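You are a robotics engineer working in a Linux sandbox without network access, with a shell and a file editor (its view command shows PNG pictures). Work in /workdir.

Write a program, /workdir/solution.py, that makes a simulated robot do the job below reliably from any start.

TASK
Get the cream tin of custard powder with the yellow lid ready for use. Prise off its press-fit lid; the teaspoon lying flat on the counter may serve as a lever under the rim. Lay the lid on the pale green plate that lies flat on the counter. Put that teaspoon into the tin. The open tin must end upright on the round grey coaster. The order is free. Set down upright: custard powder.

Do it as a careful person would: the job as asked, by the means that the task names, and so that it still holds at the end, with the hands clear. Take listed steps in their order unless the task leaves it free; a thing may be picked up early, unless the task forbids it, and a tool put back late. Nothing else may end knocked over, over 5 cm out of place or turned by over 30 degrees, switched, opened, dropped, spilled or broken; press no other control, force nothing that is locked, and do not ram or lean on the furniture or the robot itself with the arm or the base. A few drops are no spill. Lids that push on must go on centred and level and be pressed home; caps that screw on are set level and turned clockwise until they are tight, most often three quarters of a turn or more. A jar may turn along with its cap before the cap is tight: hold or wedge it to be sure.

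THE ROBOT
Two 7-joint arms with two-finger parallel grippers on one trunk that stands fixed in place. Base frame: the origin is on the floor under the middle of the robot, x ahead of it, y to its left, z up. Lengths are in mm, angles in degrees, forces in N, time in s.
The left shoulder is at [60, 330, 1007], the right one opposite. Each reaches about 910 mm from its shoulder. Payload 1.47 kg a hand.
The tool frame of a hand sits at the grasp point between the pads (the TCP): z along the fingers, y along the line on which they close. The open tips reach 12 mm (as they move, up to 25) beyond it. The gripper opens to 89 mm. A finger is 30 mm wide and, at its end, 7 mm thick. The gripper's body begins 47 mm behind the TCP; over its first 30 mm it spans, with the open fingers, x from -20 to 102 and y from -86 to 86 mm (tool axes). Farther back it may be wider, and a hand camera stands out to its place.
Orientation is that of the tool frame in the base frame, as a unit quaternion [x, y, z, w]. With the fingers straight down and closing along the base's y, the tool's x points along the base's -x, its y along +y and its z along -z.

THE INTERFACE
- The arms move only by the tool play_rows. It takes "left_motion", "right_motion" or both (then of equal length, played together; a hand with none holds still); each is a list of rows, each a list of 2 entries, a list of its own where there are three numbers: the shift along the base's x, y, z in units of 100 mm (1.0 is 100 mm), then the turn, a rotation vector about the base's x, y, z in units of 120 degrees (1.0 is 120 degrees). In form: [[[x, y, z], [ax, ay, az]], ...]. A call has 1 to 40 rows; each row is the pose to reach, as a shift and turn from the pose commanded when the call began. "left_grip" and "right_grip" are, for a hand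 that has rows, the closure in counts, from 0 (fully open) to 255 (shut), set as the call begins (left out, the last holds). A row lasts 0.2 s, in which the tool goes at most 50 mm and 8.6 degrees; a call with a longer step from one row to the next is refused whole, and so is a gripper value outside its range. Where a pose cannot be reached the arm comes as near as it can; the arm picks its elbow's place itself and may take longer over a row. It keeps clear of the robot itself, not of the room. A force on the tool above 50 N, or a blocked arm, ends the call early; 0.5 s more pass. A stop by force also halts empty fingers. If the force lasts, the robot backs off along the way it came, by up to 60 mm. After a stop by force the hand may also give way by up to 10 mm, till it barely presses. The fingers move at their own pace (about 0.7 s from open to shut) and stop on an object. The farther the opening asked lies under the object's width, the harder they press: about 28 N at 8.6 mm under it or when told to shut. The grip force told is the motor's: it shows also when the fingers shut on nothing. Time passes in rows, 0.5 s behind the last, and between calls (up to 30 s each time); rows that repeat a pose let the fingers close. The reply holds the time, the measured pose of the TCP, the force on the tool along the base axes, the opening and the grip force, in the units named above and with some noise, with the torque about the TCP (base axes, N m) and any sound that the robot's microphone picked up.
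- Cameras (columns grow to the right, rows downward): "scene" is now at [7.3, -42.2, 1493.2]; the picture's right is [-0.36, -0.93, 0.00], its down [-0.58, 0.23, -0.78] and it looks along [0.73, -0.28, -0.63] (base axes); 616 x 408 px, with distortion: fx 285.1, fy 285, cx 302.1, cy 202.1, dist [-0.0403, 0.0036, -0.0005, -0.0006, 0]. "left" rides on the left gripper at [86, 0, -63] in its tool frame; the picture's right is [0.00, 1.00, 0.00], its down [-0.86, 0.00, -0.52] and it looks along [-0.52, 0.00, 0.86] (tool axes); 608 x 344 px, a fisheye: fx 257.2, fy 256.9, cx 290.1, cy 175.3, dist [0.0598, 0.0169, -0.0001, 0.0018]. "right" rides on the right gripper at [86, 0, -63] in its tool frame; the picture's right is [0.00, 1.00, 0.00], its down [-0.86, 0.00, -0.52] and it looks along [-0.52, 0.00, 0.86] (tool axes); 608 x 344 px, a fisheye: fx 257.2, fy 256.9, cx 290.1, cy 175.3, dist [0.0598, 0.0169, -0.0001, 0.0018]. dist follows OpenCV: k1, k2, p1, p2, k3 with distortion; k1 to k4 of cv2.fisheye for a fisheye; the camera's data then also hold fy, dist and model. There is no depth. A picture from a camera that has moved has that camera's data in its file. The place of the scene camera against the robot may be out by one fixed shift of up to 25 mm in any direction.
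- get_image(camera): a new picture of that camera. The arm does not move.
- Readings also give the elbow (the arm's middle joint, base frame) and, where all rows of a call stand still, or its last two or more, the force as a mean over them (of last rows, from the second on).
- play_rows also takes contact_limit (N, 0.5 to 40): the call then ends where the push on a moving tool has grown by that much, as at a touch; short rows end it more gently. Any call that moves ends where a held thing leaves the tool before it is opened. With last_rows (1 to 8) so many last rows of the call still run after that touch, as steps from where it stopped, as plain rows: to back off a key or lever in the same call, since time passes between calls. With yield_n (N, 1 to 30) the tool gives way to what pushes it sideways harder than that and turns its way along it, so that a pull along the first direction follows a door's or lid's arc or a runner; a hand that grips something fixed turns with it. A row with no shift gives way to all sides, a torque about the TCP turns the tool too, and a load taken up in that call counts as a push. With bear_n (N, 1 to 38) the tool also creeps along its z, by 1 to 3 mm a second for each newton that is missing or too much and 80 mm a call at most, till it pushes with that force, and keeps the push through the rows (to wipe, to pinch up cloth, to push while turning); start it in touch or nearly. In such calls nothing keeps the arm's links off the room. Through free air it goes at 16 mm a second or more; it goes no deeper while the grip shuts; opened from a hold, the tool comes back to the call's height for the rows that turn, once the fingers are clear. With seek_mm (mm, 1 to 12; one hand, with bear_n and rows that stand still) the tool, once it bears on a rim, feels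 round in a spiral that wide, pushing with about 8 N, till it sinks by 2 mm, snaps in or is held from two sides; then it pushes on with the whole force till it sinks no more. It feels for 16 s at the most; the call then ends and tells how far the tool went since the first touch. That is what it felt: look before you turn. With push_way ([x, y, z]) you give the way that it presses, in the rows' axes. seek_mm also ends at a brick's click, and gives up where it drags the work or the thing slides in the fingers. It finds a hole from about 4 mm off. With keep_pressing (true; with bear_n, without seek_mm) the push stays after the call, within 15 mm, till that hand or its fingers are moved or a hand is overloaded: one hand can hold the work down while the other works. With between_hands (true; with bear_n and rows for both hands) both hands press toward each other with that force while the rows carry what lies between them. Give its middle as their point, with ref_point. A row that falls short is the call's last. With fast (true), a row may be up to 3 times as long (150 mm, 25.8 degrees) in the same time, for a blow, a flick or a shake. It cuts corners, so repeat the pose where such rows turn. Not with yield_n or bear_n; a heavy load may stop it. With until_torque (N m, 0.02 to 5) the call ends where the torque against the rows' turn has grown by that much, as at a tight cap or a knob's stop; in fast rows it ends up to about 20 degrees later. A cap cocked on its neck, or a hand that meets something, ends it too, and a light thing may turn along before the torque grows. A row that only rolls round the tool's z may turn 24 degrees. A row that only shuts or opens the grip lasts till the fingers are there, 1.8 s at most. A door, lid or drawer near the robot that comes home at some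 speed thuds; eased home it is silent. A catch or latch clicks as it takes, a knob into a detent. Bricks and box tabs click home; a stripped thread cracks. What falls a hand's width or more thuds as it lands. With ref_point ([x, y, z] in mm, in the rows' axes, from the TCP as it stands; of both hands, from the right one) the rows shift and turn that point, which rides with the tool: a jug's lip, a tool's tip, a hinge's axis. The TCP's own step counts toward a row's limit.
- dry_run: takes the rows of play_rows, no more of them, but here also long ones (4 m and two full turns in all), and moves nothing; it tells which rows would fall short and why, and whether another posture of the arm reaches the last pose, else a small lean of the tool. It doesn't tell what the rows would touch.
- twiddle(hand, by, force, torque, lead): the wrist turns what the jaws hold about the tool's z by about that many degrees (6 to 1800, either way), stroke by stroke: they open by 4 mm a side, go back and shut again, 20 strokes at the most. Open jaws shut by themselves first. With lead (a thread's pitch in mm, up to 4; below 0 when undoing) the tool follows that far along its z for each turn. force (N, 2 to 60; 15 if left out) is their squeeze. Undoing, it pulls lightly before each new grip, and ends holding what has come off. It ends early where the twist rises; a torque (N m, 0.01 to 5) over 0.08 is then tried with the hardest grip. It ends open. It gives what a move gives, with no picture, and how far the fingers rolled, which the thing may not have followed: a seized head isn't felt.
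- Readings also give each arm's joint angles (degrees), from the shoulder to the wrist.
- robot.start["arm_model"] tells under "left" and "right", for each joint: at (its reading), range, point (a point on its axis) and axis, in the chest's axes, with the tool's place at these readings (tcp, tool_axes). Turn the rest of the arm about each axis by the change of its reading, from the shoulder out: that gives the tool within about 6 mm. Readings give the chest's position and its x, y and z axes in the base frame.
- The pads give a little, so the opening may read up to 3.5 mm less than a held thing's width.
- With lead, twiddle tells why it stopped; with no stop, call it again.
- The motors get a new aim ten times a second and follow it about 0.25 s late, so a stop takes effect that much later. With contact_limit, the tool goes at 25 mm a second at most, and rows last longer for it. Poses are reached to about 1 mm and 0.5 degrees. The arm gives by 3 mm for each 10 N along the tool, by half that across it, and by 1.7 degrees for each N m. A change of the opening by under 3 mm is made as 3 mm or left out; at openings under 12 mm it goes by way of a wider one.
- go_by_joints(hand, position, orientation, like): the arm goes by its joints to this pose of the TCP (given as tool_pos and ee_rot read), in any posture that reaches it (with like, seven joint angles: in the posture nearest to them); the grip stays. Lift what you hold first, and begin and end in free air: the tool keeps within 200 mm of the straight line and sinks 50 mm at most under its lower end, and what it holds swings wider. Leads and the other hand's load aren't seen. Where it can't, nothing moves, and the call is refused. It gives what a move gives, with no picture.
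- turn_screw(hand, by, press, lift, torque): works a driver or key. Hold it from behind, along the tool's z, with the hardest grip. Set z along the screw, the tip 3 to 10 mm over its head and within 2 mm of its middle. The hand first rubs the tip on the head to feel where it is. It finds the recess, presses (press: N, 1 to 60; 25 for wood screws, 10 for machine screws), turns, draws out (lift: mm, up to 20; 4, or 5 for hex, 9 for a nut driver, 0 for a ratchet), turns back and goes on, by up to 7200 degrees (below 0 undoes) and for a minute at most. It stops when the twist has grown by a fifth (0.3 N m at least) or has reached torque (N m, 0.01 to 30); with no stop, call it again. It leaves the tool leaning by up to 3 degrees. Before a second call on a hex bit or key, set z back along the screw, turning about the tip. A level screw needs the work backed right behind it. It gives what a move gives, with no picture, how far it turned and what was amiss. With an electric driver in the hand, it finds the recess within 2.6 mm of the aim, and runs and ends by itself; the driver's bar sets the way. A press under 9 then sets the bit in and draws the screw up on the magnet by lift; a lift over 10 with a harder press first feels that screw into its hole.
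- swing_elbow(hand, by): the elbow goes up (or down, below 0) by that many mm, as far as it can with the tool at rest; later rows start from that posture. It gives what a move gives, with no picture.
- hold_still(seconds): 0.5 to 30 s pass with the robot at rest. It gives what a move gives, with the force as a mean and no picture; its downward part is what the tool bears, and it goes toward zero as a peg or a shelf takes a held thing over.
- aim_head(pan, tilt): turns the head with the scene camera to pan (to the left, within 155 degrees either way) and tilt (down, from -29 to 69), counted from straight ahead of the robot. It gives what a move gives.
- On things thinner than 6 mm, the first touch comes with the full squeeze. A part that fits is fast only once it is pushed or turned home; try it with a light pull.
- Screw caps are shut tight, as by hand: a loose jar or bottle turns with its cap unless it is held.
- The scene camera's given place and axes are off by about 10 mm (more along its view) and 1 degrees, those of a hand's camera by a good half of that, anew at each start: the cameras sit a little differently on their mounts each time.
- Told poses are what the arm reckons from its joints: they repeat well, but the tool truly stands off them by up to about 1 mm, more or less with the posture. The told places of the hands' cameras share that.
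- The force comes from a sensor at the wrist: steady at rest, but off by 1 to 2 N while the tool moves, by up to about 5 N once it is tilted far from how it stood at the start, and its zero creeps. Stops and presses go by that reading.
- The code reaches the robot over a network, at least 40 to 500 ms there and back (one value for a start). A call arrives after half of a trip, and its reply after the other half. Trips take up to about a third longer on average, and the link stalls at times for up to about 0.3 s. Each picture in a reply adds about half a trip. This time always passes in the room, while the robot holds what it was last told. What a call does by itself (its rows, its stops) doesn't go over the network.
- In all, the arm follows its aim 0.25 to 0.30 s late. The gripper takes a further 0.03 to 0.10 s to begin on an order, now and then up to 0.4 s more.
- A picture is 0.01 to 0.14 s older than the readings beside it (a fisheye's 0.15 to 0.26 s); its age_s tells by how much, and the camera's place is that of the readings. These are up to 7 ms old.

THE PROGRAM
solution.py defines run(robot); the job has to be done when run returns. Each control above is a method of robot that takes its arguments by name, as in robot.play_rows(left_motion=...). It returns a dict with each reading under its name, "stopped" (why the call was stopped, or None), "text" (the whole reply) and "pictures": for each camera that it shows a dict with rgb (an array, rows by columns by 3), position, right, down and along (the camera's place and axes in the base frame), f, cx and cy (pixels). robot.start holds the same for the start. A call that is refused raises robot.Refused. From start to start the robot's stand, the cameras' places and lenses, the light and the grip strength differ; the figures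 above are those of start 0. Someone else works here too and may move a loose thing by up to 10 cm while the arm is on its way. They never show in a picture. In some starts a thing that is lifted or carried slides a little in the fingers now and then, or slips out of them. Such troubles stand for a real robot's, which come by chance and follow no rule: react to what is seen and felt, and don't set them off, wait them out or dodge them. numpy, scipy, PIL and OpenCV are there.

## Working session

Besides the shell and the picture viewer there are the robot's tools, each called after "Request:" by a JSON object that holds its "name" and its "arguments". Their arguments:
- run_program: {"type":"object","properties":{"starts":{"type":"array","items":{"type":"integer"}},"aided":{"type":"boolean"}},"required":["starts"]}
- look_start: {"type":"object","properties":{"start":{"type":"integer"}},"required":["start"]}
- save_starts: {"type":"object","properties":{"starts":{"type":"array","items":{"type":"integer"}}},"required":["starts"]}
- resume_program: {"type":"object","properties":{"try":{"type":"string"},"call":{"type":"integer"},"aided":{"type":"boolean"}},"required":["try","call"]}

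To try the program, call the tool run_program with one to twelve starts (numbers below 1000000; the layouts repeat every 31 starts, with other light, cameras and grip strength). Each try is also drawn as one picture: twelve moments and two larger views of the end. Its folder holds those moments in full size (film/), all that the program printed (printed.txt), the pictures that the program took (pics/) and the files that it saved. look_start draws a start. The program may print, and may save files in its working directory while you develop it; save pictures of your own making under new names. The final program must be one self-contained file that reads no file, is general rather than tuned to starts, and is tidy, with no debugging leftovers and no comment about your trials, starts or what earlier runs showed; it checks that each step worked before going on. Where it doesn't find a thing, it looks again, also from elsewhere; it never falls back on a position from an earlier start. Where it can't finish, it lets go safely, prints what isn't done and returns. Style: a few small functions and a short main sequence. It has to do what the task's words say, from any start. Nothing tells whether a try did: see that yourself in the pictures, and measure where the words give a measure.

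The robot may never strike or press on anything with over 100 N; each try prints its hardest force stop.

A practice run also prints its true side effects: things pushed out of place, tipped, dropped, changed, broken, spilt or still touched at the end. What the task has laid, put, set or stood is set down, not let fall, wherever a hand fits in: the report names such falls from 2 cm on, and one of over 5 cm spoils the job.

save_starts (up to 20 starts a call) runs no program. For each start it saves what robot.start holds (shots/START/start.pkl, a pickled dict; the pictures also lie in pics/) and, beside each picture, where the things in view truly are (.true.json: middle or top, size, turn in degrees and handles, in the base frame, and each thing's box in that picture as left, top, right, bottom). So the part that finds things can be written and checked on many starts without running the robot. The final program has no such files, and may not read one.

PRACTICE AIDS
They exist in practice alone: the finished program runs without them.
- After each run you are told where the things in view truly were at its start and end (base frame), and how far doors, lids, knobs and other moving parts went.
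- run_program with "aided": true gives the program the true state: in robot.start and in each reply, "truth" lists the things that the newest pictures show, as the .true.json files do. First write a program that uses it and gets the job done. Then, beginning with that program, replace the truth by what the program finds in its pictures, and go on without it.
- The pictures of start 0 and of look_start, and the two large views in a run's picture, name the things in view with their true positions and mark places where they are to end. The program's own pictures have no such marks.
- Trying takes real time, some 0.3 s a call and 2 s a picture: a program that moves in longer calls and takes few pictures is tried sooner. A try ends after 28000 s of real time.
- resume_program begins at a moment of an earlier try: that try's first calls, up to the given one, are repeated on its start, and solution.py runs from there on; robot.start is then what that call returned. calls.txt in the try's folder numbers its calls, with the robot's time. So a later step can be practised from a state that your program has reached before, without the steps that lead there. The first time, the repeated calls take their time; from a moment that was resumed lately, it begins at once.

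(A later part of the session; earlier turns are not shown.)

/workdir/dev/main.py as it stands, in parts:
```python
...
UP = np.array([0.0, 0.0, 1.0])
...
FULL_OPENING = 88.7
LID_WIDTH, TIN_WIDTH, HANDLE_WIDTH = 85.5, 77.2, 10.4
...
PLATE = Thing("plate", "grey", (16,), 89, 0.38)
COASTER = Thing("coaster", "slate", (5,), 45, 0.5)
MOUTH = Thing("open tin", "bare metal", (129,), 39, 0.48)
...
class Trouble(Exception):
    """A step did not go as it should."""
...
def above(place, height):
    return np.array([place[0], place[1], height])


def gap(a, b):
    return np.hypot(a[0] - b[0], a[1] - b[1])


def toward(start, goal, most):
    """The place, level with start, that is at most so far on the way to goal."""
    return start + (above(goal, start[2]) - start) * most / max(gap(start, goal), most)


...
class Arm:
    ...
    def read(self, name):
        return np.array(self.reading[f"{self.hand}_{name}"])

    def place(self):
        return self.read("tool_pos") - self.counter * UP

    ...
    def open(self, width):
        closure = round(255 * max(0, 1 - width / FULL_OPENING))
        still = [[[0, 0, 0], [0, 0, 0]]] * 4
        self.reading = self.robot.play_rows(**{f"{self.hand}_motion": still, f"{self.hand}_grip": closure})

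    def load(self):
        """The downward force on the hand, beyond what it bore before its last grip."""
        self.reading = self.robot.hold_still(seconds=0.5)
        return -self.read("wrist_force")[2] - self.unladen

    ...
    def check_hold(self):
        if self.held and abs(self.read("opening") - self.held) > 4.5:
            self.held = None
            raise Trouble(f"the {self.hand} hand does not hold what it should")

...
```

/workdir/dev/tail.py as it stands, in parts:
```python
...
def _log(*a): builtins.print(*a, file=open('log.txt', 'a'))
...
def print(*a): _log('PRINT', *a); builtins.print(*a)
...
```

Request:
{"name": "run_program", "arguments": {"starts": [0,1,15,16,17,18,19,20,21,22,23,24], "aided": true}}

```text
start 0: the program ran to its end; ended at 255 s after 156 calls; force stops 0; side effects: none; picture: runs/014_start0/film.png
truly, at the start (base frame, mm): custard powder tin middle [500.0, -100.0, 978.0], turned -90.0 degrees; lid middle [500.0, -100.0, 1035.0], turned -90.0 degrees; side plate middle [500.0, 100.0, 924.0], turned -90.0 degrees; slate coaster middle [530.0, -400.0, 918.0], turned -90.0 degrees; teaspoon middle [450.0, -240.0, 918.0], turned -90.0 degrees; dessert spoon middle [648.0, 166.0, 1008.0], turned 92.0 degrees; dessert spoon middle [663.0, 166.0, 1008.0], turned 93.0 degrees; dessert spoon middle [677.0, 166.0, 1008.0], turned 93.0 degrees; small steel bowl middle [722.0, 42.0, 1039.0], turned -67.0 degrees; dessert spoon middle [691.0, 166.0, 1008.0], turned 94.0 degrees; red beaker middle [686.0, 49.0, 968.0], turned -92.0 degrees; red box lid middle [705.0, -60.0, 991.0], turned -90.0 degrees; long red box lid middle [710.0, -84.0, 1005.0], turned -90.0 degrees
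truly, at the end (base frame, mm): custard powder tin middle [531.0, -398.0, 984.0], turned -124.0 degrees; lid middle [500.0, 99.0, 929.0], turned -90.0 degrees; side plate middle [500.0, 100.0, 924.0], turned -90.0 degrees; slate coaster middle [530.0, -400.0, 918.0], turned -90.0 degrees; teaspoon middle [532.0, -392.0, 987.0], turned -99.0 degrees; dessert spoon middle [648.0, 166.0, 1008.0], turned 92.0 degrees; dessert spoon middle [663.0, 166.0, 1008.0], turned 93.0 degrees; dessert spoon middle [677.0, 166.0, 1008.0], turned 93.0 degrees; dessert spoon middle [691.0, 166.0, 1008.0], turned 94.0 degrees; blender lid middle [760.0, -305.0, 1159.0], turned -98.0 degrees; red beaker middle [686.0, 49.0, 968.0], turned -92.0 degrees; small steel bowl middle [722.0, 42.0, 1039.0], turned -67.0 degrees; blender jug middle [756.0, -332.0, 1030.0], turned -98.0 degrees; blender beater middle [760.0, -305.0, 951.0], turned to 0.0 degrees (shut 0.0, open 360.0); frosted food box middle [710.0, -128.0, 1005.0], turned -90.0 degrees; red box lid middle [705.0, -60.0, 991.0], turned -90.0 degrees
truly, parts that move: blender beater turns from 0 (shut) to 360 (open) degrees: 0 at the start, 0 to 0 on the way, 0 at the end
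Done.

start 1: the program ran to its end; ended at 233 s after 155 calls; force stops 0; side effects: none; picture: runs/014_start1/film.png
truly, at the start (base frame, mm): custard powder tin middle [550.0, -100.0, 978.0], turned -90.0 degrees; lid middle [550.0, -100.0, 1035.0], turned -90.0 degrees; side plate middle [550.0, 100.0, 924.0], turned -90.0 degrees; slate coaster middle [580.0, -400.0, 918.0], turned -90.0 degrees; teaspoon middle [500.0, -240.0, 918.0], turned -90.0 degrees; dessert spoon middle [698.0, 166.0, 1008.0], turned 92.0 degrees; dessert spoon middle [713.0, 166.0, 1008.0], turned 93.0 degrees; dessert spoon middle [727.0, 166.0, 1008.0], turned 93.0 degrees; small steel bowl middle [772.0, 42.0, 1039.0], turned -67.0 degrees; dessert spoon middle [741.0, 166.0, 1008.0], turned 94.0 degrees; red beaker middle [736.0, 49.0, 968.0], turned -92.0 degrees; red box lid middle [755.0, -60.0, 991.0], turned -90.0 degrees; long red box lid middle [760.0, -84.0, 1005.0], turned -90.0 degrees; frosted food box middle [760.0, -128.0, 1005.0], turned -90.0 degrees; cream plate middle [839.0, 52.0, 1036.0], turned -90.0 degrees; white dish rack middle [800.0, 0.0, 978.0], turned -90.0 degrees
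truly, at the end (base frame, mm): custard powder tin middle [585.0, -399.0, 984.0], turned -121.0 degrees; lid middle [551.0, 98.0, 929.0], turned -90.0 degrees; side plate middle [550.0, 100.0, 924.0], turned -90.0 degrees; slate coaster middle [580.0, -400.0, 918.0], turned -90.0 degrees; teaspoon middle [589.0, -392.0, 987.0], turned -106.0 degrees; dessert spoon middle [698.0, 166.0, 1008.0], turned 92.0 degrees; dessert spoon middle [713.0, 166.0, 1008.0], turned 93.0 degrees; dessert spoon middle [727.0, 166.0, 1008.0], turned 93.0 degrees; dessert spoon middle [741.0, 166.0, 1008.0], turned 94.0 degrees; red beaker middle [736.0, 49.0, 968.0], turned -92.0 degrees; blender lid middle [810.0, -305.0, 1159.0], turned -98.0 degrees; small steel bowl middle [772.0, 42.0, 1039.0], turned -67.0 degrees; blender jug middle [806.0, -332.0, 1030.0], turned -98.0 degrees
truly, parts that move: blender beater turns from 0 (shut) to 360 (open) degrees: 0 at the start, 0 to 0 on the way, 0 at the end
Done.

start 15: the program ran to its end; ended at 241 s after 156 calls; force stops 0; side effects: none; picture: runs/014_start15/film.png
truly, at the start (base frame, mm): custard powder tin middle [500.0, -50.0, 978.0], turned -90.0 degrees; lid middle [500.0, -50.0, 1035.0], turned -90.0 degrees; side plate middle [500.0, 150.0, 924.0], turned -90.0 degrees; slate coaster middle [530.0, -350.0, 918.0], turned -90.0 degrees; teaspoon middle [450.0, -190.0, 918.0], turned -90.0 degrees; dessert spoon middle [648.0, 216.0, 1008.0], turned 92.0 degrees; dessert spoon middle [663.0, 216.0, 1008.0], turned 93.0 degrees; dishwasher power button middle [302.0, -230.0, 853.0], slid to -0.0 (shut 0.0, open 3.0); dishwasher start button middle [302.0, -270.0, 853.0], slid to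 -0.0 (shut 0.0, open 3.0); dessert spoon middle [677.0, 216.0, 1008.0], turned 93.0 degrees; small steel bowl middle [722.0, 92.0, 1039.0], turned -67.0 degrees
truly, at the end (base frame, mm): custard powder tin middle [528.0, -352.0, 984.0], turned -120.0 degrees; lid middle [500.0, 149.0, 929.0], turned -91.0 degrees; side plate middle [500.0, 150.0, 924.0], turned -90.0 degrees; slate coaster middle [530.0, -350.0, 918.0], turned -90.0 degrees; teaspoon middle [529.0, -344.0, 988.0], turned -102.0 degrees; dessert spoon middle [648.0, 216.0, 1008.0], turned 92.0 degrees; dessert spoon middle [663.0, 216.0, 1008.0], turned 93.0 degrees; dessert spoon middle [677.0, 216.0, 1008.0], turned 93.0 degrees; dessert spoon middle [691.0, 216.0, 1008.0], turned 94.0 degrees; dishwasher start button middle [302.0, -270.0, 853.0], slid to -0.0 (shut 0.0, open 3.0); dishwasher power button middle [302.0, -230.0, 853.0], slid to -0.0 (shut 0.0, open 3.0); red beaker middle [686.0, 99.0, 968.0], turned -92.0 degrees; small steel bowl middle [722.0, 92.0, 1039.0], turned -67.0 degrees; blender lid middle [760.0, -255.0, 1159.0], turned -98.0 degrees; blender jug middle [756.0, -282.0, 1030.0], turned -98.0 degrees; red box lid middle [705.0, -10.0, 991.0], turned -90.0 degrees
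truly, parts that move: dishwasher power button slides from 0 (shut) to 3 (open) mm: -0 at the start, -0 to -0 on the way, -0 at the end; dishwasher start button slides from 0 (shut) to 3 (open) mm: -0 at the start, -0 to -0 on the way, -0 at the end; blender beater turns from 0 (shut) to 360 (open) degrees: 0 at the start, 0 to 0 on the way, 0 at the end
Done.

start 16: the program ran to its end; ended at 281 s after 156 calls; force stops 0; side effects: none; picture: runs/014_start16/film.png
truly, at the start (base frame, mm): custard powder tin middle [500.0, -50.0, 978.0], turned -90.0 degrees; lid middle [500.0, -50.0, 1035.0], turned -90.0 degrees; side plate middle [500.0, 150.0, 924.0], turned -90.0 degrees; slate coaster middle [530.0, -350.0, 918.0], turned -90.0 degrees; teaspoon middle [450.0, -190.0, 918.0], turned -90.0 degrees
truly, at the end (base frame, mm): custard powder tin middle [532.0, -350.0, 984.0], turned -126.0 degrees; lid middle [500.0, 150.0, 929.0], turned -90.0 degrees; side plate middle [500.0, 150.0, 924.0], turned -90.0 degrees; slate coaster middle [530.0, -350.0, 918.0], turned -90.0 degrees; teaspoon middle [535.0, -338.0, 989.0], turned -100.0 degrees; dessert spoon middle [648.0, 216.0, 1008.0], turned 92.0 degrees; dessert spoon middle [663.0, 216.0, 1008.0], turned 93.0 degrees; dessert spoon middle [677.0, 216.0, 1008.0], turned 93.0 degrees; dessert spoon middle [691.0, 216.0, 1008.0], turned 94.0 degrees; red beaker middle [686.0, 99.0, 968.0], turned -92.0 degrees; small steel bowl middle [722.0, 92.0, 1039.0], turned -67.0 degrees; blender lid middle [760.0, -255.0, 1159.0], turned -98.0 degrees; blender jug middle [756.0, -282.0, 1030.0], turned -98.0 degrees; red box lid middle [705.0, -10.0, 991.0], turned -90.0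 degrees; long red box lid middle [710.0, -34.0, 1005.0], turned -90.0 degrees; cream plate middle [789.0, 102.0, 1036.0], turned -90.0 degrees
truly, parts that move: blender beater turns from 0 (shut) to 360 (open) degrees: 0 at the start, 0 to 0 on the way, 0 at the end
Done.

start 17: the program ran to its end; ended at 263 s after 156 calls; force stops 0; side effects: none; picture: runs/014_start17/film.png
truly, at the start (base frame, mm): custard powder tin middle [500.0, -50.0, 978.0], turned -90.0 degrees; lid middle [500.0, -50.0, 1035.0], turned -90.0 degrees; side plate middle [500.0, 150.0, 924.0], turned -90.0 degrees; slate coaster middle [530.0, -350.0, 918.0], turned -90.0 degrees; teaspoon middle [450.0, -190.0, 918.0], turned -90.0 degrees; dessert spoon middle [648.0, 216.0, 1008.0], turned 92.0 degrees; dessert spoon middle [663.0, 216.0, 1008.0], turned 93.0 degrees; small steel bowl middle [722.0, 92.0, 1039.0], turned -67.0 degrees
truly, at the end (base frame, mm): custard powder tin middle [533.0, -347.0, 984.0], turned -117.0 degrees; lid middle [500.0, 149.0, 929.0], turned -90.0 degrees; side plate middle [500.0, 150.0, 924.0], turned -90.0 degrees; slate coaster middle [530.0, -350.0, 918.0], turned -90.0 degrees; teaspoon middle [534.0, -339.0, 987.0], turned -98.0 degrees; dessert spoon middle [648.0, 216.0, 1008.0], turned 92.0 degrees; dessert spoon middle [663.0, 216.0, 1008.0], turned 93.0 degrees; dessert spoon middle [677.0, 216.0, 1008.0], turned 93.0 degrees; dessert spoon middle [691.0, 216.0, 1008.0], turned 94.0 degrees; red beaker middle [686.0, 99.0, 968.0], turned -92.0 degrees; small steel bowl middle [722.0, 92.0, 1039.0], turned -67.0 degrees; blender lid middle [760.0, -255.0, 1159.0], turned -98.0 degrees; blender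 jug middle [756.0, -282.0, 1030.0], turned -98.0 degrees; red box lid middle [705.0, -10.0, 991.0], turned -90.0 degrees; long red box lid middle [710.0, -34.0, 1005.0], turned -90.0 degrees; cream plate middle [789.0, 102.0, 1036.0], turned -90.0 degrees
truly, parts that move: blender beater turns from 0 (shut) to 360 (open) degrees: 0 at the start, 0 to 0 on the way, 0 at the end
Done.

start 18: the program ran to its end; ended at 277 s after 156 calls; force stops 0; side effects: none; picture: runs/014_start18/film.png
truly, at the start (base frame, mm): custard powder tin middle [500.0, -50.0, 978.0], turned -90.0 degrees; lid middle [500.0, -50.0, 1035.0], turned -90.0 degrees; side plate middle [500.0, 150.0, 924.0], turned -90.0 degrees; slate coaster middle [530.0, -350.0, 918.0], turned -90.0 degrees; teaspoon middle [450.0, -190.0, 918.0], turned -90.0 degrees; dessert spoon middle [648.0, 216.0, 1008.0], turned 92.0 degrees; dessert spoon middle [663.0, 216.0, 1008.0], turned 93.0 degrees; dessert spoon middle [677.0, 216.0, 1008.0], turned 93.0 degrees; small steel bowl middle [722.0, 92.0, 1039.0], turned -67.0 degrees; dessert spoon middle [691.0, 216.0, 1008.0], turned 94.0 degrees; red beaker middle [686.0, 99.0, 968.0], turned -92.0 degrees; red box lid middle [705.0, -10.0, 991.0], turned -90.0 degrees; long red box lid middle [710.0, -34.0, 1005.0], turned -90.0 degrees; frosted food box middle [710.0, -78.0, 1005.0], turned -90.0 degrees
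truly, at the end (base frame, mm): custard powder tin middle [533.0, -349.0, 984.0], turned -118.0 degrees; lid middle [499.0, 149.0, 929.0], turned -90.0 degrees; side plate middle [500.0, 150.0, 924.0], turned -90.0 degrees; slate coaster middle [530.0, -350.0, 918.0], turned -90.0 degrees; teaspoon middle [535.0, -342.0, 987.0], turned -104.0 degrees; dessert spoon middle [648.0, 216.0, 1008.0], turned 92.0 degrees; dessert spoon middle [663.0, 216.0, 1008.0], turned 93.0 degrees; dessert spoon middle [677.0, 216.0, 1008.0], turned 93.0 degrees; dessert spoon middle [691.0, 216.0, 1008.0], turned 94.0 degrees; red beaker middle [686.0, 99.0, 968.0], turned -92.0 degrees; small steel bowl middle [722.0, 92.0, 1039.0], turned -67.0 degrees; blender lid middle [760.0, -255.0, 1159.0], turned -98.0 degrees; blender jug middle [756.0, -282.0, 1030.0], turned -98.0 degrees; red box lid middle [705.0, -10.0, 991.0], turned -90.0 degrees; long red box lid middle [710.0, -34.0, 1005.0], turned -90.0 degrees; cream plate middle [789.0, 102.0, 1036.0], turned -90.0 degrees
truly, parts that move: blender beater turns from 0 (shut) to 360 (open) degrees: 0 at the start, 0 to 0 on the way, 0 at the end
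Done.

start 19: the program ran to its end; ended at 265 s after 155 calls; force stops 0; side effects: none; picture: runs/014_start19/film.png
truly, at the start (base frame, mm): custard powder tin middle [500.0, -50.0, 978.0], turned -90.0 degrees; lid middle [500.0, -50.0, 1035.0], turned -90.0 degrees; side plate middle [500.0, 150.0, 924.0], turned -90.0 degrees; slate coaster middle [530.0, -350.0, 918.0], turned -90.0 degrees; teaspoon middle [450.0, -190.0, 918.0], turned -90.0 degrees; dishwasher power button middle [303.0, -230.0, 853.0], slid to -0.0 (shut 0.0, open 3.0); dishwasher start button middle [303.0, -270.0, 853.0], slid to -0.0 (shut 0.0, open 3.0); dessert spoon middle [648.0, 216.0, 1008.0], turned 92.0 degrees; dessert spoon middle [662.0, 216.0, 1008.0], turned 93.0 degrees
truly, at the end (base frame, mm): custard powder tin middle [530.0, -350.0, 984.0], turned -118.0 degrees; lid middle [499.0, 149.0, 929.0], turned -90.0 degrees; side plate middle [500.0, 150.0, 924.0], turned -90.0 degrees; slate coaster middle [530.0, -350.0, 918.0], turned -90.0 degrees; teaspoon middle [530.0, -343.0, 987.0], turned -94.0 degrees; dessert spoon middle [648.0, 216.0, 1008.0], turned 92.0 degrees; dessert spoon middle [662.0, 216.0, 1008.0], turned 93.0 degrees; dessert spoon middle [677.0, 216.0, 1008.0], turned 93.0 degrees; dessert spoon middle [691.0, 216.0, 1008.0], turned 94.0 degrees; dishwasher start button middle [303.0, -270.0, 853.0], slid to -0.0 (shut 0.0, open 3.0); dishwasher power button middle [303.0, -230.0, 853.0], slid to -0.0 (shut 0.0, open 3.0); red beaker middle [686.0, 99.0, 968.0], turned -92.0 degrees; small steel bowl middle [722.0, 92.0, 1039.0], turned -67.0 degrees; blender lid middle [760.0, -255.0, 1159.0], turned -98.0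 degrees; blender jug middle [756.0, -282.0, 1030.0], turned -98.0 degrees; red box lid middle [705.0, -10.0, 991.0], turned -90.0 degrees
truly, parts that move: dishwasher power button slides from 0 (shut) to 3 (open) mm: -0 at the start, -0 to -0 on the way, -0 at the end; dishwasher start button slides from 0 (shut) to 3 (open) mm: -0 at the start, -0 to -0 on the way, -0 at the end; blender beater turns from 0 (shut) to 360 (open) degrees: 0 at the start, 0 to 0 on the way, 0 at the end
Done.

start 20: the program ran to its end; ended at 258 s after 156 calls; force stops 0; side effects: none; picture: runs/014_start20/film.png
truly, at the start (base frame, mm): custard powder tin middle [500.0, -50.0, 978.0], turned -90.0 degrees; lid middle [500.0, -50.0, 1035.0], turned -90.0 degrees; side plate middle [500.0, 150.0, 924.0], turned -90.0 degrees; slate coaster middle [530.0, -350.0, 918.0], turned -90.0 degrees; teaspoon middle [450.0, -190.0, 918.0], turned -90.0 degrees; dishwasher power button middle [302.0, -230.0, 853.0], slid to -0.0 (shut 0.0, open 3.0); dessert spoon middle [648.0, 216.0, 1008.0], turned 92.0 degrees; dishwasher start button middle [302.0, -270.0, 853.0], slid to -0.0 (shut 0.0, open 3.0); dessert spoon middle [663.0, 216.0, 1008.0], turned 93.0 degrees
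truly, at the end (base frame, mm): custard powder tin middle [529.0, -349.0, 984.0], turned -118.0 degrees; lid middle [500.0, 147.0, 929.0], turned -90.0 degrees; side plate middle [500.0, 150.0, 924.0], turned -90.0 degrees; slate coaster middle [530.0, -350.0, 918.0], turned -90.0 degrees; teaspoon middle [529.0, -342.0, 987.0], turned -100.0 degrees; dessert spoon middle [648.0, 216.0, 1008.0], turned 92.0 degrees; dessert spoon middle [663.0, 216.0, 1008.0], turned 93.0 degrees; dessert spoon middle [677.0, 216.0, 1008.0], turned 93.0 degrees; dessert spoon middle [691.0, 216.0, 1008.0], turned 94.0 degrees; dishwasher start button middle [302.0, -270.0, 853.0], slid to -0.0 (shut 0.0, open 3.0); dishwasher power button middle [302.0, -230.0, 853.0], slid to -0.0 (shut 0.0, open 3.0); red beaker middle [686.0, 99.0, 968.0], turned -92.0 degrees; small steel bowl middle [722.0, 92.0, 1039.0], turned -67.0 degrees; blender lid middle [760.0, -255.0, 1159.0], turned -98.0 degrees; blender jug middle [756.0, -282.0, 1030.0], turned -98.0 degrees; red box lid middle [705.0, -10.0, 991.0], turned -90.0 degrees
truly, parts that move: dishwasher power button slides from 0 (shut) to 3 (open) mm: -0 at the start, -0 to -0 on the way, -0 at the end; dishwasher start button slides from 0 (shut) to 3 (open) mm: -0 at the start, -0 to -0 on the way, -0 at the end; blender beater turns from 0 (shut) to 360 (open) degrees: 0 at the start, 0 to 0 on the way, 0 at the end
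Done.

start 21: the program ran to its end; ended at 273 s after 156 calls; force stops 0; side effects: none; picture: runs/014_start21/film.png
truly, at the start (base frame, mm): custard powder tin middle [500.0, -50.0, 978.0], turned -90.0 degrees; lid middle [500.0, -50.0, 1035.0], turned -90.0 degrees; side plate middle [500.0, 150.0, 924.0], turned -90.0 degrees; slate coaster middle [530.0, -350.0, 918.0], turned -90.0 degrees; teaspoon middle [450.0, -190.0, 918.0], turned -90.0 degrees; dessert spoon middle [648.0, 216.0, 1008.0], turned 92.0 degrees; dessert spoon middle [663.0, 216.0, 1008.0], turned 93.0 degrees; dishwasher power button middle [302.0, -230.0, 853.0], slid to -0.0 (shut 0.0, open 3.0)
truly, at the end (base frame, mm): custard powder tin middle [532.0, -349.0, 984.0], turned -119.0 degrees; lid middle [500.0, 148.0, 929.0], turned -90.0 degrees; side plate middle [500.0, 150.0, 924.0], turned -90.0 degrees; slate coaster middle [530.0, -350.0, 918.0], turned -90.0 degrees; teaspoon middle [534.0, -342.0, 988.0], turned -101.0 degrees; dessert spoon middle [648.0, 216.0, 1008.0], turned 92.0 degrees; dessert spoon middle [663.0, 216.0, 1008.0], turned 93.0 degrees; dessert spoon middle [677.0, 216.0, 1008.0], turned 93.0 degrees; dessert spoon middle [691.0, 216.0, 1008.0], turned 94.0 degrees; red beaker middle [686.0, 99.0, 968.0], turned -92.0 degrees; small steel bowl middle [722.0, 92.0, 1039.0], turned -67.0 degrees; blender lid middle [760.0, -255.0, 1159.0], turned -98.0 degrees; blender jug middle [756.0, -282.0, 1030.0], turned -98.0 degrees; red box lid middle [705.0, -10.0, 991.0], turned -90.0 degrees; long red box lid middle [710.0, -34.0, 1005.0], turned -90.0 degrees; cream plate middle [789.0, 102.0, 1036.0], turned -90.0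 degrees
truly, parts that move: dishwasher power button slides from 0 (shut) to 3 (open) mm: -0 at the start, -0 to -0 on the way, -0 at the end; dishwasher start button slides from 0 (shut) to 3 (open) mm: -0 at the start, -0 to -0 on the way, -0 at the end; blender beater turns from 0 (shut) to 360 (open) degrees: 0 at the start, 0 to 0 on the way, 0 at the end
Done.

start 22: the program ran to its end; ended at 275 s after 155 calls; force stops 0; side effects: none; picture: runs/014_start22/film.png
truly, at the start (base frame, mm): custard powder tin middle [500.0, -50.0, 978.0], turned -90.0 degrees; lid middle [500.0, -50.0, 1035.0], turned -90.0 degrees; side plate middle [500.0, 150.0, 924.0], turned -90.0 degrees; slate coaster middle [530.0, -350.0, 918.0], turned -90.0 degrees; teaspoon middle [450.0, -190.0, 918.0], turned -90.0 degrees
truly, at the end (base frame, mm): custard powder tin middle [531.0, -349.0, 984.0], turned -119.0 degrees; lid middle [500.0, 148.0, 929.0], turned -90.0 degrees; side plate middle [500.0, 150.0, 924.0], turned -90.0 degrees; slate coaster middle [530.0, -350.0, 918.0], turned -90.0 degrees; teaspoon middle [532.0, -341.0, 987.0], turned -99.0 degrees; dessert spoon middle [648.0, 216.0, 1008.0], turned 92.0 degrees; dessert spoon middle [663.0, 216.0, 1008.0], turned 93.0 degrees; dessert spoon middle [677.0, 216.0, 1008.0], turned 93.0 degrees; dessert spoon middle [691.0, 216.0, 1008.0], turned 94.0 degrees; red beaker middle [686.0, 99.0, 968.0], turned -92.0 degrees; small steel bowl middle [722.0, 92.0, 1039.0], turned -67.0 degrees; blender lid middle [760.0, -255.0, 1159.0], turned -98.0 degrees; blender jug middle [756.0, -282.0, 1030.0], turned -98.0 degrees; red box lid middle [705.0, -10.0, 991.0], turned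 -90.0 degrees; long red box lid middle [710.0, -34.0, 1005.0], turned -90.0 degrees; cream plate middle [789.0, 102.0, 1036.0], turned -90.0 degrees
truly, parts that move: blender beater turns from 0 (shut) to 360 (open) degrees: 0 at the start, 0 to 0 on the way, 0 at the end
Done.

start 23: the program ran to its end; ended at 273 s after 156 calls; force stops 0; side effects: none; picture: runs/014_start23/film.png
truly, at the start (base frame, mm): custard powder tin middle [500.0, -50.0, 978.0], turned -90.0 degrees; lid middle [500.0, -50.0, 1035.0], turned -90.0 degrees; side plate middle [500.0, 150.0, 924.0], turned -90.0 degrees; slate coaster middle [530.0, -350.0, 918.0], turned -90.0 degrees; teaspoon middle [450.0, -190.0, 918.0], turned -90.0 degrees; dessert spoon middle [648.0, 216.0, 1008.0], turned 92.0 degrees; dessert spoon middle [663.0, 216.0, 1008.0], turned 93.0 degrees; dessert spoon middle [677.0, 216.0, 1008.0], turned 93.0 degrees; small steel bowl middle [722.0, 92.0, 1039.0], turned -67.0 degrees; dessert spoon middle [691.0, 216.0, 1008.0], turned 94.0 degrees; red beaker middle [686.0, 99.0, 968.0], turned -92.0 degrees; red box lid middle [705.0, -10.0, 991.0], turned -90.0 degrees; long red box lid middle [710.0, -34.0, 1005.0], turned -90.0 degrees; frosted food box middle [710.0, -78.0, 1005.0], turned -90.0 degrees
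truly, at the end (base frame, mm): custard powder tin middle [533.0, -350.0, 984.0], turned -118.0 degrees; lid middle [499.0, 148.0, 929.0], turned -90.0 degrees; side plate middle [500.0, 150.0, 924.0], turned -90.0 degrees; slate coaster middle [530.0, -350.0, 918.0], turned -90.0 degrees; teaspoon middle [534.0, -343.0, 987.0], turned -105.0 degrees; dessert spoon middle [648.0, 216.0, 1008.0], turned 92.0 degrees; dessert spoon middle [663.0, 216.0, 1008.0], turned 93.0 degrees; dessert spoon middle [677.0, 216.0, 1008.0], turned 93.0 degrees; dessert spoon middle [691.0, 216.0, 1008.0], turned 94.0 degrees; dishwasher start button middle [302.0, -270.0, 853.0], slid to -0.0 (shut 0.0, open 3.0); dishwasher power button middle [302.0, -230.0, 853.0], slid to -0.0 (shut 0.0, open 3.0); red beaker middle [686.0, 99.0, 968.0], turned -92.0 degrees; small steel bowl middle [722.0, 92.0, 1039.0], turned -67.0 degrees; blender lid middle [760.0, -255.0, 1159.0], turned -98.0 degrees; blender jug middle [756.0, -282.0, 1030.0], turned -98.0 degrees; red box lid middle [705.0, -10.0, 991.0], turned -90.0 degrees
truly, parts that move: dishwasher start button slides from 0 (shut) to 3 (open) mm: -0 at the start, -0 to -0 on the way, -0 at the end; dishwasher power button slides from 0 (shut) to 3 (open) mm: -0 at the start, -0 to -0 on the way, -0 at the end; blender beater turns from 0 (shut) to 360 (open) degrees: 0 at the start, 0 to 0 on the way, 0 at the end
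Done.

start 24: the program ran to its end; ended at 275 s after 155 calls; force stops 0; side effects: none; picture: runs/014_start24/film.png
truly, at the start (base frame, mm): custard powder tin middle [500.0, -50.0, 978.0], turned -90.0 degrees; lid middle [500.0, -50.0, 1035.0], turned -90.0 degrees; side plate middle [500.0, 150.0, 924.0], turned -90.0 degrees; slate coaster middle [530.0, -350.0, 918.0], turned -90.0 degrees; teaspoon middle [450.0, -190.0, 918.0], turned -90.0 degrees; dessert spoon middle [648.0, 216.0, 1008.0], turned 92.0 degrees; dessert spoon middle [663.0, 216.0, 1008.0], turned 93.0 degrees; dessert spoon middle [677.0, 216.0, 1008.0], turned 93.0 degrees; small steel bowl middle [722.0, 92.0, 1039.0], turned -67.0 degrees; dessert spoon middle [691.0, 216.0, 1008.0], turned 94.0 degrees; red beaker middle [686.0, 99.0, 968.0], turned -92.0 degrees; red box lid middle [705.0, -10.0, 991.0], turned -90.0 degrees; long red box lid middle [710.0, -34.0, 1005.0], turned -90.0 degrees; blender lid middle [760.0, -255.0, 1159.0], turned -98.0 degrees; frosted food box middle [710.0, -78.0, 1005.0], turned -90.0 degrees
truly, at the end (base frame, mm): custard powder tin middle [531.0, -351.0, 984.0], turned -118.0 degrees; lid middle [499.0, 150.0, 929.0], turned -90.0 degrees; side plate middle [500.0, 150.0, 924.0], turned -90.0 degrees; slate coaster middle [530.0, -350.0, 918.0], turned -90.0 degrees; teaspoon middle [533.0, -345.0, 986.0], turned -98.0 degrees; dessert spoon middle [648.0, 216.0, 1008.0], turned 92.0 degrees; dessert spoon middle [663.0, 216.0, 1008.0], turned 93.0 degrees; dessert spoon middle [677.0, 216.0, 1008.0], turned 93.0 degrees; dessert spoon middle [691.0, 216.0, 1008.0], turned 94.0 degrees; red beaker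 middle [686.0, 99.0, 968.0], turned -92.0 degrees; small steel bowl middle [722.0, 92.0, 1039.0], turned -67.0 degrees; blender lid middle [760.0, -255.0, 1159.0], turned -98.0 degrees; blender jug middle [756.0, -282.0, 1030.0], turned -98.0 degrees; red box lid middle [705.0, -10.0, 991.0], turned -90.0 degrees; long red box lid middle [710.0, -34.0, 1005.0], turned -90.0 degrees; cream plate middle [789.0, 102.0, 1036.0], turned -90.0 degrees
truly, parts that move: blender beater turns from 0 (shut) to 360 (open) degrees: 0 at the start, 0 to 0 on the way, 0 at the end
Done.
```

```bash
cd /workdir && cat > dev/summ.py <<'E'
import sys,glob,re,numpy as np
for pat in sys.argv[1:]:
  for d in sorted(glob.glob(f'runs/{pat}*'), key=lambda s:(s[:8],int(s.split('start')[1]))):
    try: L=open(d+'/log.txt').read().splitlines()
    except FileNotFoundError: print(d,'no log'); continue
    cal=[l.split()[-1] for l in L if l.startswith('calibrate')]
    out=[d[5:], 'cal',*cal]
    # slides
    slides=[];ref=None
    for l in L:
        m=re.search(r'\[(-?[\d.]+), (-?[\d.]+), (-?[\d.]+)\] (\d+)$',l)
        if l.startswith('grip') and m: ref=np.array(m.groups()[:3],float); slides.append([l.split()[1],ref.astype(int).tolist(),0])
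        elif m and ref is not None and l.split()[0] in('go','load') and l.split()[1]==slides[-1][0]: slides[-1][2]=max(slides[-1][2],round(float(np.linalg.norm(np.array(m.groups()[:3],float)-ref))))
        elif m and ref is not None and l.split()[0] in('go','load'):
            for s in slides[::-1]:
                if s[0]==l.split()[1]: s[2]=max(s[2],round(float(np.linalg.norm(np.array(m.groups()[:3],float)-s[1])))); break
    out+=[f"{s[0]}{s[1]}~{s[2]}".replace(' ','') for s in slides]
    sc={}
    for l in L:
        if l.startswith('SEE'):
            w=l.split(); sc.setdefault(w[2]+w[3][:3],[]).append(w[4][1:])
    print(*out)
    if '-v' in sys.argv: print('    ',' '.join(k+':'+''.join(v) for k,v in sc.items()))
    for l in L:
        if l.startswith('PRINT') and 'Done.' not in l: print('     ',l[:150])
E
python3 dev/summ.py 014 -v
```

```text
014_start0 cal 915.7 917.4 r[-9,0,6]~1 l[-7,0,10]~2 r[18,-1,53]~1
     rcoa:.81.87.43.45 lpla:.74.85.60.83.83 llid:.53.92.91.91.92.88.88 lcoa:.52.42.52.38.38.34.37 rope:.80.79.78.78 rtea:.79.87.84.81.23
014_start1 cal 917.2 917.5 r[-9,1,7]~1 l[-7,0,11]~1 r[15,1,52]~2
     rcoa:.79.86.47.49 lpla:.67.74.53.77.76 llid:.52.88.90.90.91.83.83 lcoa:.31.22.27.32.25.32.31 rope:.81.81.77.76 rtea:.88.91.88.82.24
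014_start15 cal 917.0 916.1 r[-9,0,5]~1 l[-6,0,11]~1 r[13,-1,48]~2
     rcoa:.82.82.30.33 lpla:.69.70.55.73.72 llid:.82.95.95.95.93.84.84 lcoa:.76.60.55.35.30.34.40 rope:.75.76.76.75 rtea:.76.83.85.77.22
014_start16 cal 913.8 914.7 r[-6,0,7]~5 l[-6,0,8]~1 r[13,0,50]~4
     rcoa:.82.83.47.49 lpla:.62.76.52.80.73 llid:.78.93.93.93.93.85.85 lcoa:.78.65.58.34.28.30.42 rope:.70.68.68.69 rtea:.82.81.86.78.26
014_start17 cal 916.2 914.5 r[-8,0,7]~1 l[-6,0,9]~1 r[15,0,51]~1
     rcoa:.85.86.40.44 lpla:.70.79.58.79.80 llid:.70.88.88.88.88.85.85 lcoa:.73.64.62.33.31.35.35 rope:.77.78.74.75 rtea:.84.85.86.80.24
014_start18 cal 914.3 915.9 r[-7,0,7]~1 l[-6,0,10]~1 r[14,0,50]~2
     rcoa:.84.88.45.51 lpla:.56.75.49.74.71 llid:.81.92.91.91.91.85.85 lcoa:.74.63.60.28.29.31.34 rope:.80.80.76.78 rtea:.79.86.86.82.23
014_start19 cal 916.7 914.8 r[-8,-1,6]~1 l[-6,0,9]~2 r[13,0,50]~2
     rcoa:.84.84.40.44 lpla:.65.74.53.75.78 llid:.84.95.95.95.94.84.84 lcoa:.78.68.60.31.32.33.32 rope:.65.65.60.61 rtea:.81.88.88.82.24
014_start20 cal 916.6 918.4 r[-9,-1,5]~2 l[-6,0,12]~0 r[16,-1,52]~2
     rcoa:.80.83.30.35 lpla:.69.83.56.78.76 llid:.82.92.92.92.92.87.87 lcoa:.72.63.61.34.31.33.36 rope:.76.76.72.71 rtea:.79.85.86.79.24
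014_start21 cal 914.8 914.7 r[-7,0,6]~1 l[-5,0,9]~1 r[16,-1,51]~1
     rcoa:.82.84.45.49 lpla:.60.67.56.72.71 llid:.82.93.93.93.93.84.84 lcoa:.73.61.52.29.30.30.30 rope:.76.76.71.70 rtea:.69.81.86.75.24
014_start22 cal 912.4 910.6 r[-4,0,7]~1 l[-4,0,5]~1 r[12,-1,48]~1
     rcoa:.84.86.42.46 lpla:.51.58.38.66.67 llid:.68.86.86.86.82.83.82 lcoa:.74.68.63.31.29.36.35 rope:.72.72.70.70 rtea:.73.86.80.72.22
014_start23 cal 914.2 915.5 r[-7,1,7]~2 l[-5,0,9]~1 r[13,1,49]~2
     rcoa:.78.81.43.47 lpla:.56.83.55.82.83 llid:.86.93.93.93.94.86.86 lcoa:.77.68.68.38.30.32.37 rope:.79.78.76.78 rtea:.79.83.87.82.30
014_start24 cal 915.3 913.4 r[-6,0,6]~1 l[-5,0,9]~1 r[14,-1,49]~2
     rcoa:.83.86.45.48 lpla:.62.82.58.79.77 llid:.84.93.92.93.92.85.85 lcoa:.76.66.60.31.33.33.35 rope:.61.62.60.60 rtea:.79.83.85.78.23
```

```bash
cd /workdir && ls dev shots | head -70 && python3 - <<'E'
import pickle
for s in range(0,31):
    d=pickle.load(open(f'/workdir/shots/{s}/start.pkl','rb'))
    import json,glob
    t=[x for x in json.load(open(glob.glob(f'/workdir/shots/{s}/**/*scene*.true.json',recursive=True)[0]))] if 0 else None
    print(s, round(d['pictures']['scene']['f'],2), round(d['pictures']['scene']['cx'],2), end=' | ')
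E
grep -h "truly, at the start" -r runs/*/printed.txt 2>/dev/null | head -2; ls shots/3 shots/3/pics
```

```text
dev:
cam.py
data.py
det.py
e1.py
e2.py
e3.py
e4.py
e5.py
e6.py
e7.py
e8.py
e9.py
kin.py
lib.py
main.py
mont.py
show.py
summ.py
t1.py
t10.py
t11.py
t12.py
t13.py
t2.py
t3.py
t4.py
t5.py
t6.py
t7.py
t8.py
t9.py
tail.py
vis.py

shots:
0
1
10
11
12
13
14
15
16
17
18
19
2
20
21
22
23
24
25
26
27
28
29
3
30
4
5
6
7
8
9
0 285.1 302.1 | 1 262.7 302.1 | 2 261.9 302.1 | 3 285.4 302.1 | 4 291.2 302.1 | 5 269.0 302.1 | 6 284.7 302.1 | 7 314.4 302.1 | 8 335.7 302.1 | 9 333.4 302.1 | 10 278.5 302.1 | 11 330.6 302.1 | 12 324.7 302.1 | 13 268.2 302.1 | 14 329.1 302.1 | 15 339.9 302.1 | 16 269.1 302.1 | 17 297.7 302.1 | 18 277.0 302.1 | 19 312.2 302.1 | 20 327.9 302.1 | 21 325.8 302.1 | 22 280.6 302.1 | 23 317.2 302.1 | 24 257.8 302.1 | 25 321.1 302.1 | 26 288.2 302.1 | 27 310.5 302.1 | 28 330.6 302.1 | 29 294.2 302.1 | 30 290.7 302.1 | shots/3:
pics
start.pkl

shots/3/pics:
000_left.json
000_left.png
000_left.true.json
000_right.json
000_right.png
000_right.true.json
000_scene.json
000_scene.png
000_scene.true.json
```

```bash
cd /workdir && cat > dev/faults.py <<'E'


# ======== dev fault injection ========
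_F = {'name': None, 'used': set()}
_run = run
def run(robot):
    _F['name'] = _PLAN.get(round(robot.start['pictures']['scene']['f'], 1), '').split()
    builtins.print('FAULT', *_F['name']); _log('PRINT FAULT', *_F['name'])
    _run(robot)
def _due(name):
    if name in _F['name'] and name not in _F['used']:
        _F['used'].add(name); _log('INJECT', name); return True
def _drop(arm):
    held, arm.held = arm.held, None
    arm.open(min(FULL_OPENING, held + 12))
    if held == TIN_WIDTH: arm.held = held; raise Trouble('injected tin drop')
    if held == LID_WIDTH: arm.go(arm.place() + 25 * UP)
    arm.open(0); arm.held = held; arm.check_hold()
_lay_lid = lay_lid
def lay_lid(left):
    if _due('lid_on_tin'): _drop(left)
    for mm in (40, 70, 100):
        if _due('lid_drop%d' % mm): left.go(toward(left.place(), left.seen[PLATE], mm), step=25); _drop(left)
    if _due('lid_rim'):
        left.go(toward(left.place(), left.seen[PLATE], 100), step=25); left.go(above(left.seen[PLATE], 100) + (0, -55, 0), step=25); _drop(left)
    if _due('plate_off'): left.seen[PLATE] = left.seen[PLATE] + (-50, 70, 0, 0)
    _lay_lid(left)
_go = Arm.go
def go(self, place, yaw=None, tilt=None, **k):
    r = _go(self, place, yaw, tilt, **k)
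    if self.held == TIN_WIDTH and tilt == 90:
        d = gap(self.place(), self.seen[COASTER])
        if d < 200 and _due('tin_drop200') or d < 110 and _due('tin_drop110') or d < 50 and _due('tin_drop50'): _drop(self)
    if self.held == HANDLE_WIDTH:
        z = self.place()[2]
        if z > 160 and _due('spoon170') or z > 280 and _due('spoon285'): _drop(self)
        if z > 280 and _due('spoon_half'):
            _go(self, toward(self.place(), self.seen[MOUTH], 110)); _drop(self)
    return r
Arm.go = go
_carry = carry_tin
def carry_tin(left, right):
    for name, by in (('coaster40', (-30, 30, 0, 0)), ('coaster90', (-20, 90, 0, 0))):
        if _due(name):
            left.seen[COASTER] = left.seen[COASTER] + by
            left.glance = lambda *a, **k: (0, None)
    try: _carry(left, right)
    finally: left.__dict__.pop('glance', None)
_insert = insert_spoon
def insert_spoon(right, tin):
    if _due('rim'): tin = tin + (0, 48, 0, 0)
    if _due('beside'): tin = tin + (-80, 0, 0, 0)
    _insert(right, tin)
E
cat > dev/mk.py <<'E'
import sys,pickle
plan={}
for a in sys.argv[1:]:
    s,n=a.split('=')
    plan[round(pickle.load(open(f'/workdir/shots/{s}/start.pkl','rb'))['pictures']['scene']['f'],1)]=n.replace('+',' ')
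r=lambda f:open('/workdir/dev/'+f).read()
open('/workdir/solution.py','w').write(r('main.py')+r('tail.py')+r('faults.py')+f'_PLAN = {plan!r}\n')
E
python3 dev/mk.py 0=lid_drop100+tin_drop200+spoon170 1=plate_off+coaster40+rim 2=lid_on_tin+tin_drop50+spoon285 3=lid_drop40+coaster90+spoon_half 4=lid_drop70+tin_drop110+beside 5=lid_rim+spoon170 && python3 -c "import solution"; python3 - <<'E'
import json
for s in range(31):
    t=json.load(open(f'/workdir/shots/{s}/pics/000_scene.true.json'))
    t=t if isinstance(t,list) else t.get('things',t)
    print(s,[x['centre'][:2] for x in t if x['name']=='side plate'],end=' ')
E
```

```text
0 [[500.0, 100.0]] 1 [[550.0, 100.0]] 2 [[500.0, 150.0]] 3 [[500.0, 100.0]] 4 [[550.0, 100.0]] 5 [[500.0, 150.0]] 6 [[500.0, 100.0]] 7 [[550.0, 100.0]] 8 [[500.0, 150.0]] 9 [[500.0, 100.0]] 10 [[550.0, 100.0]] 11 [[500.0, 150.0]] 12 [[550.0, 100.0]] 13 [[500.0, 150.0]] 14 [[500.0, 150.0]] 15 [[500.0, 150.0]] 16 [[500.0, 150.0]] 17 [[500.0, 150.0]] 18 [[500.0, 150.0]] 19 [[500.0, 150.0]] 20 [[500.0, 150.0]] 21 [[500.0, 150.0]] 22 [[500.0, 150.0]] 23 [[500.0, 150.0]] 24 [[500.0, 150.0]] 25 [[500.0, 150.0]] 26 [[500.0, 150.0]] 27 [[500.0, 150.0]] 28 [[500.0, 150.0]] 29 [[500.0, 150.0]] 30 [[500.0, 150.0]] 
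```

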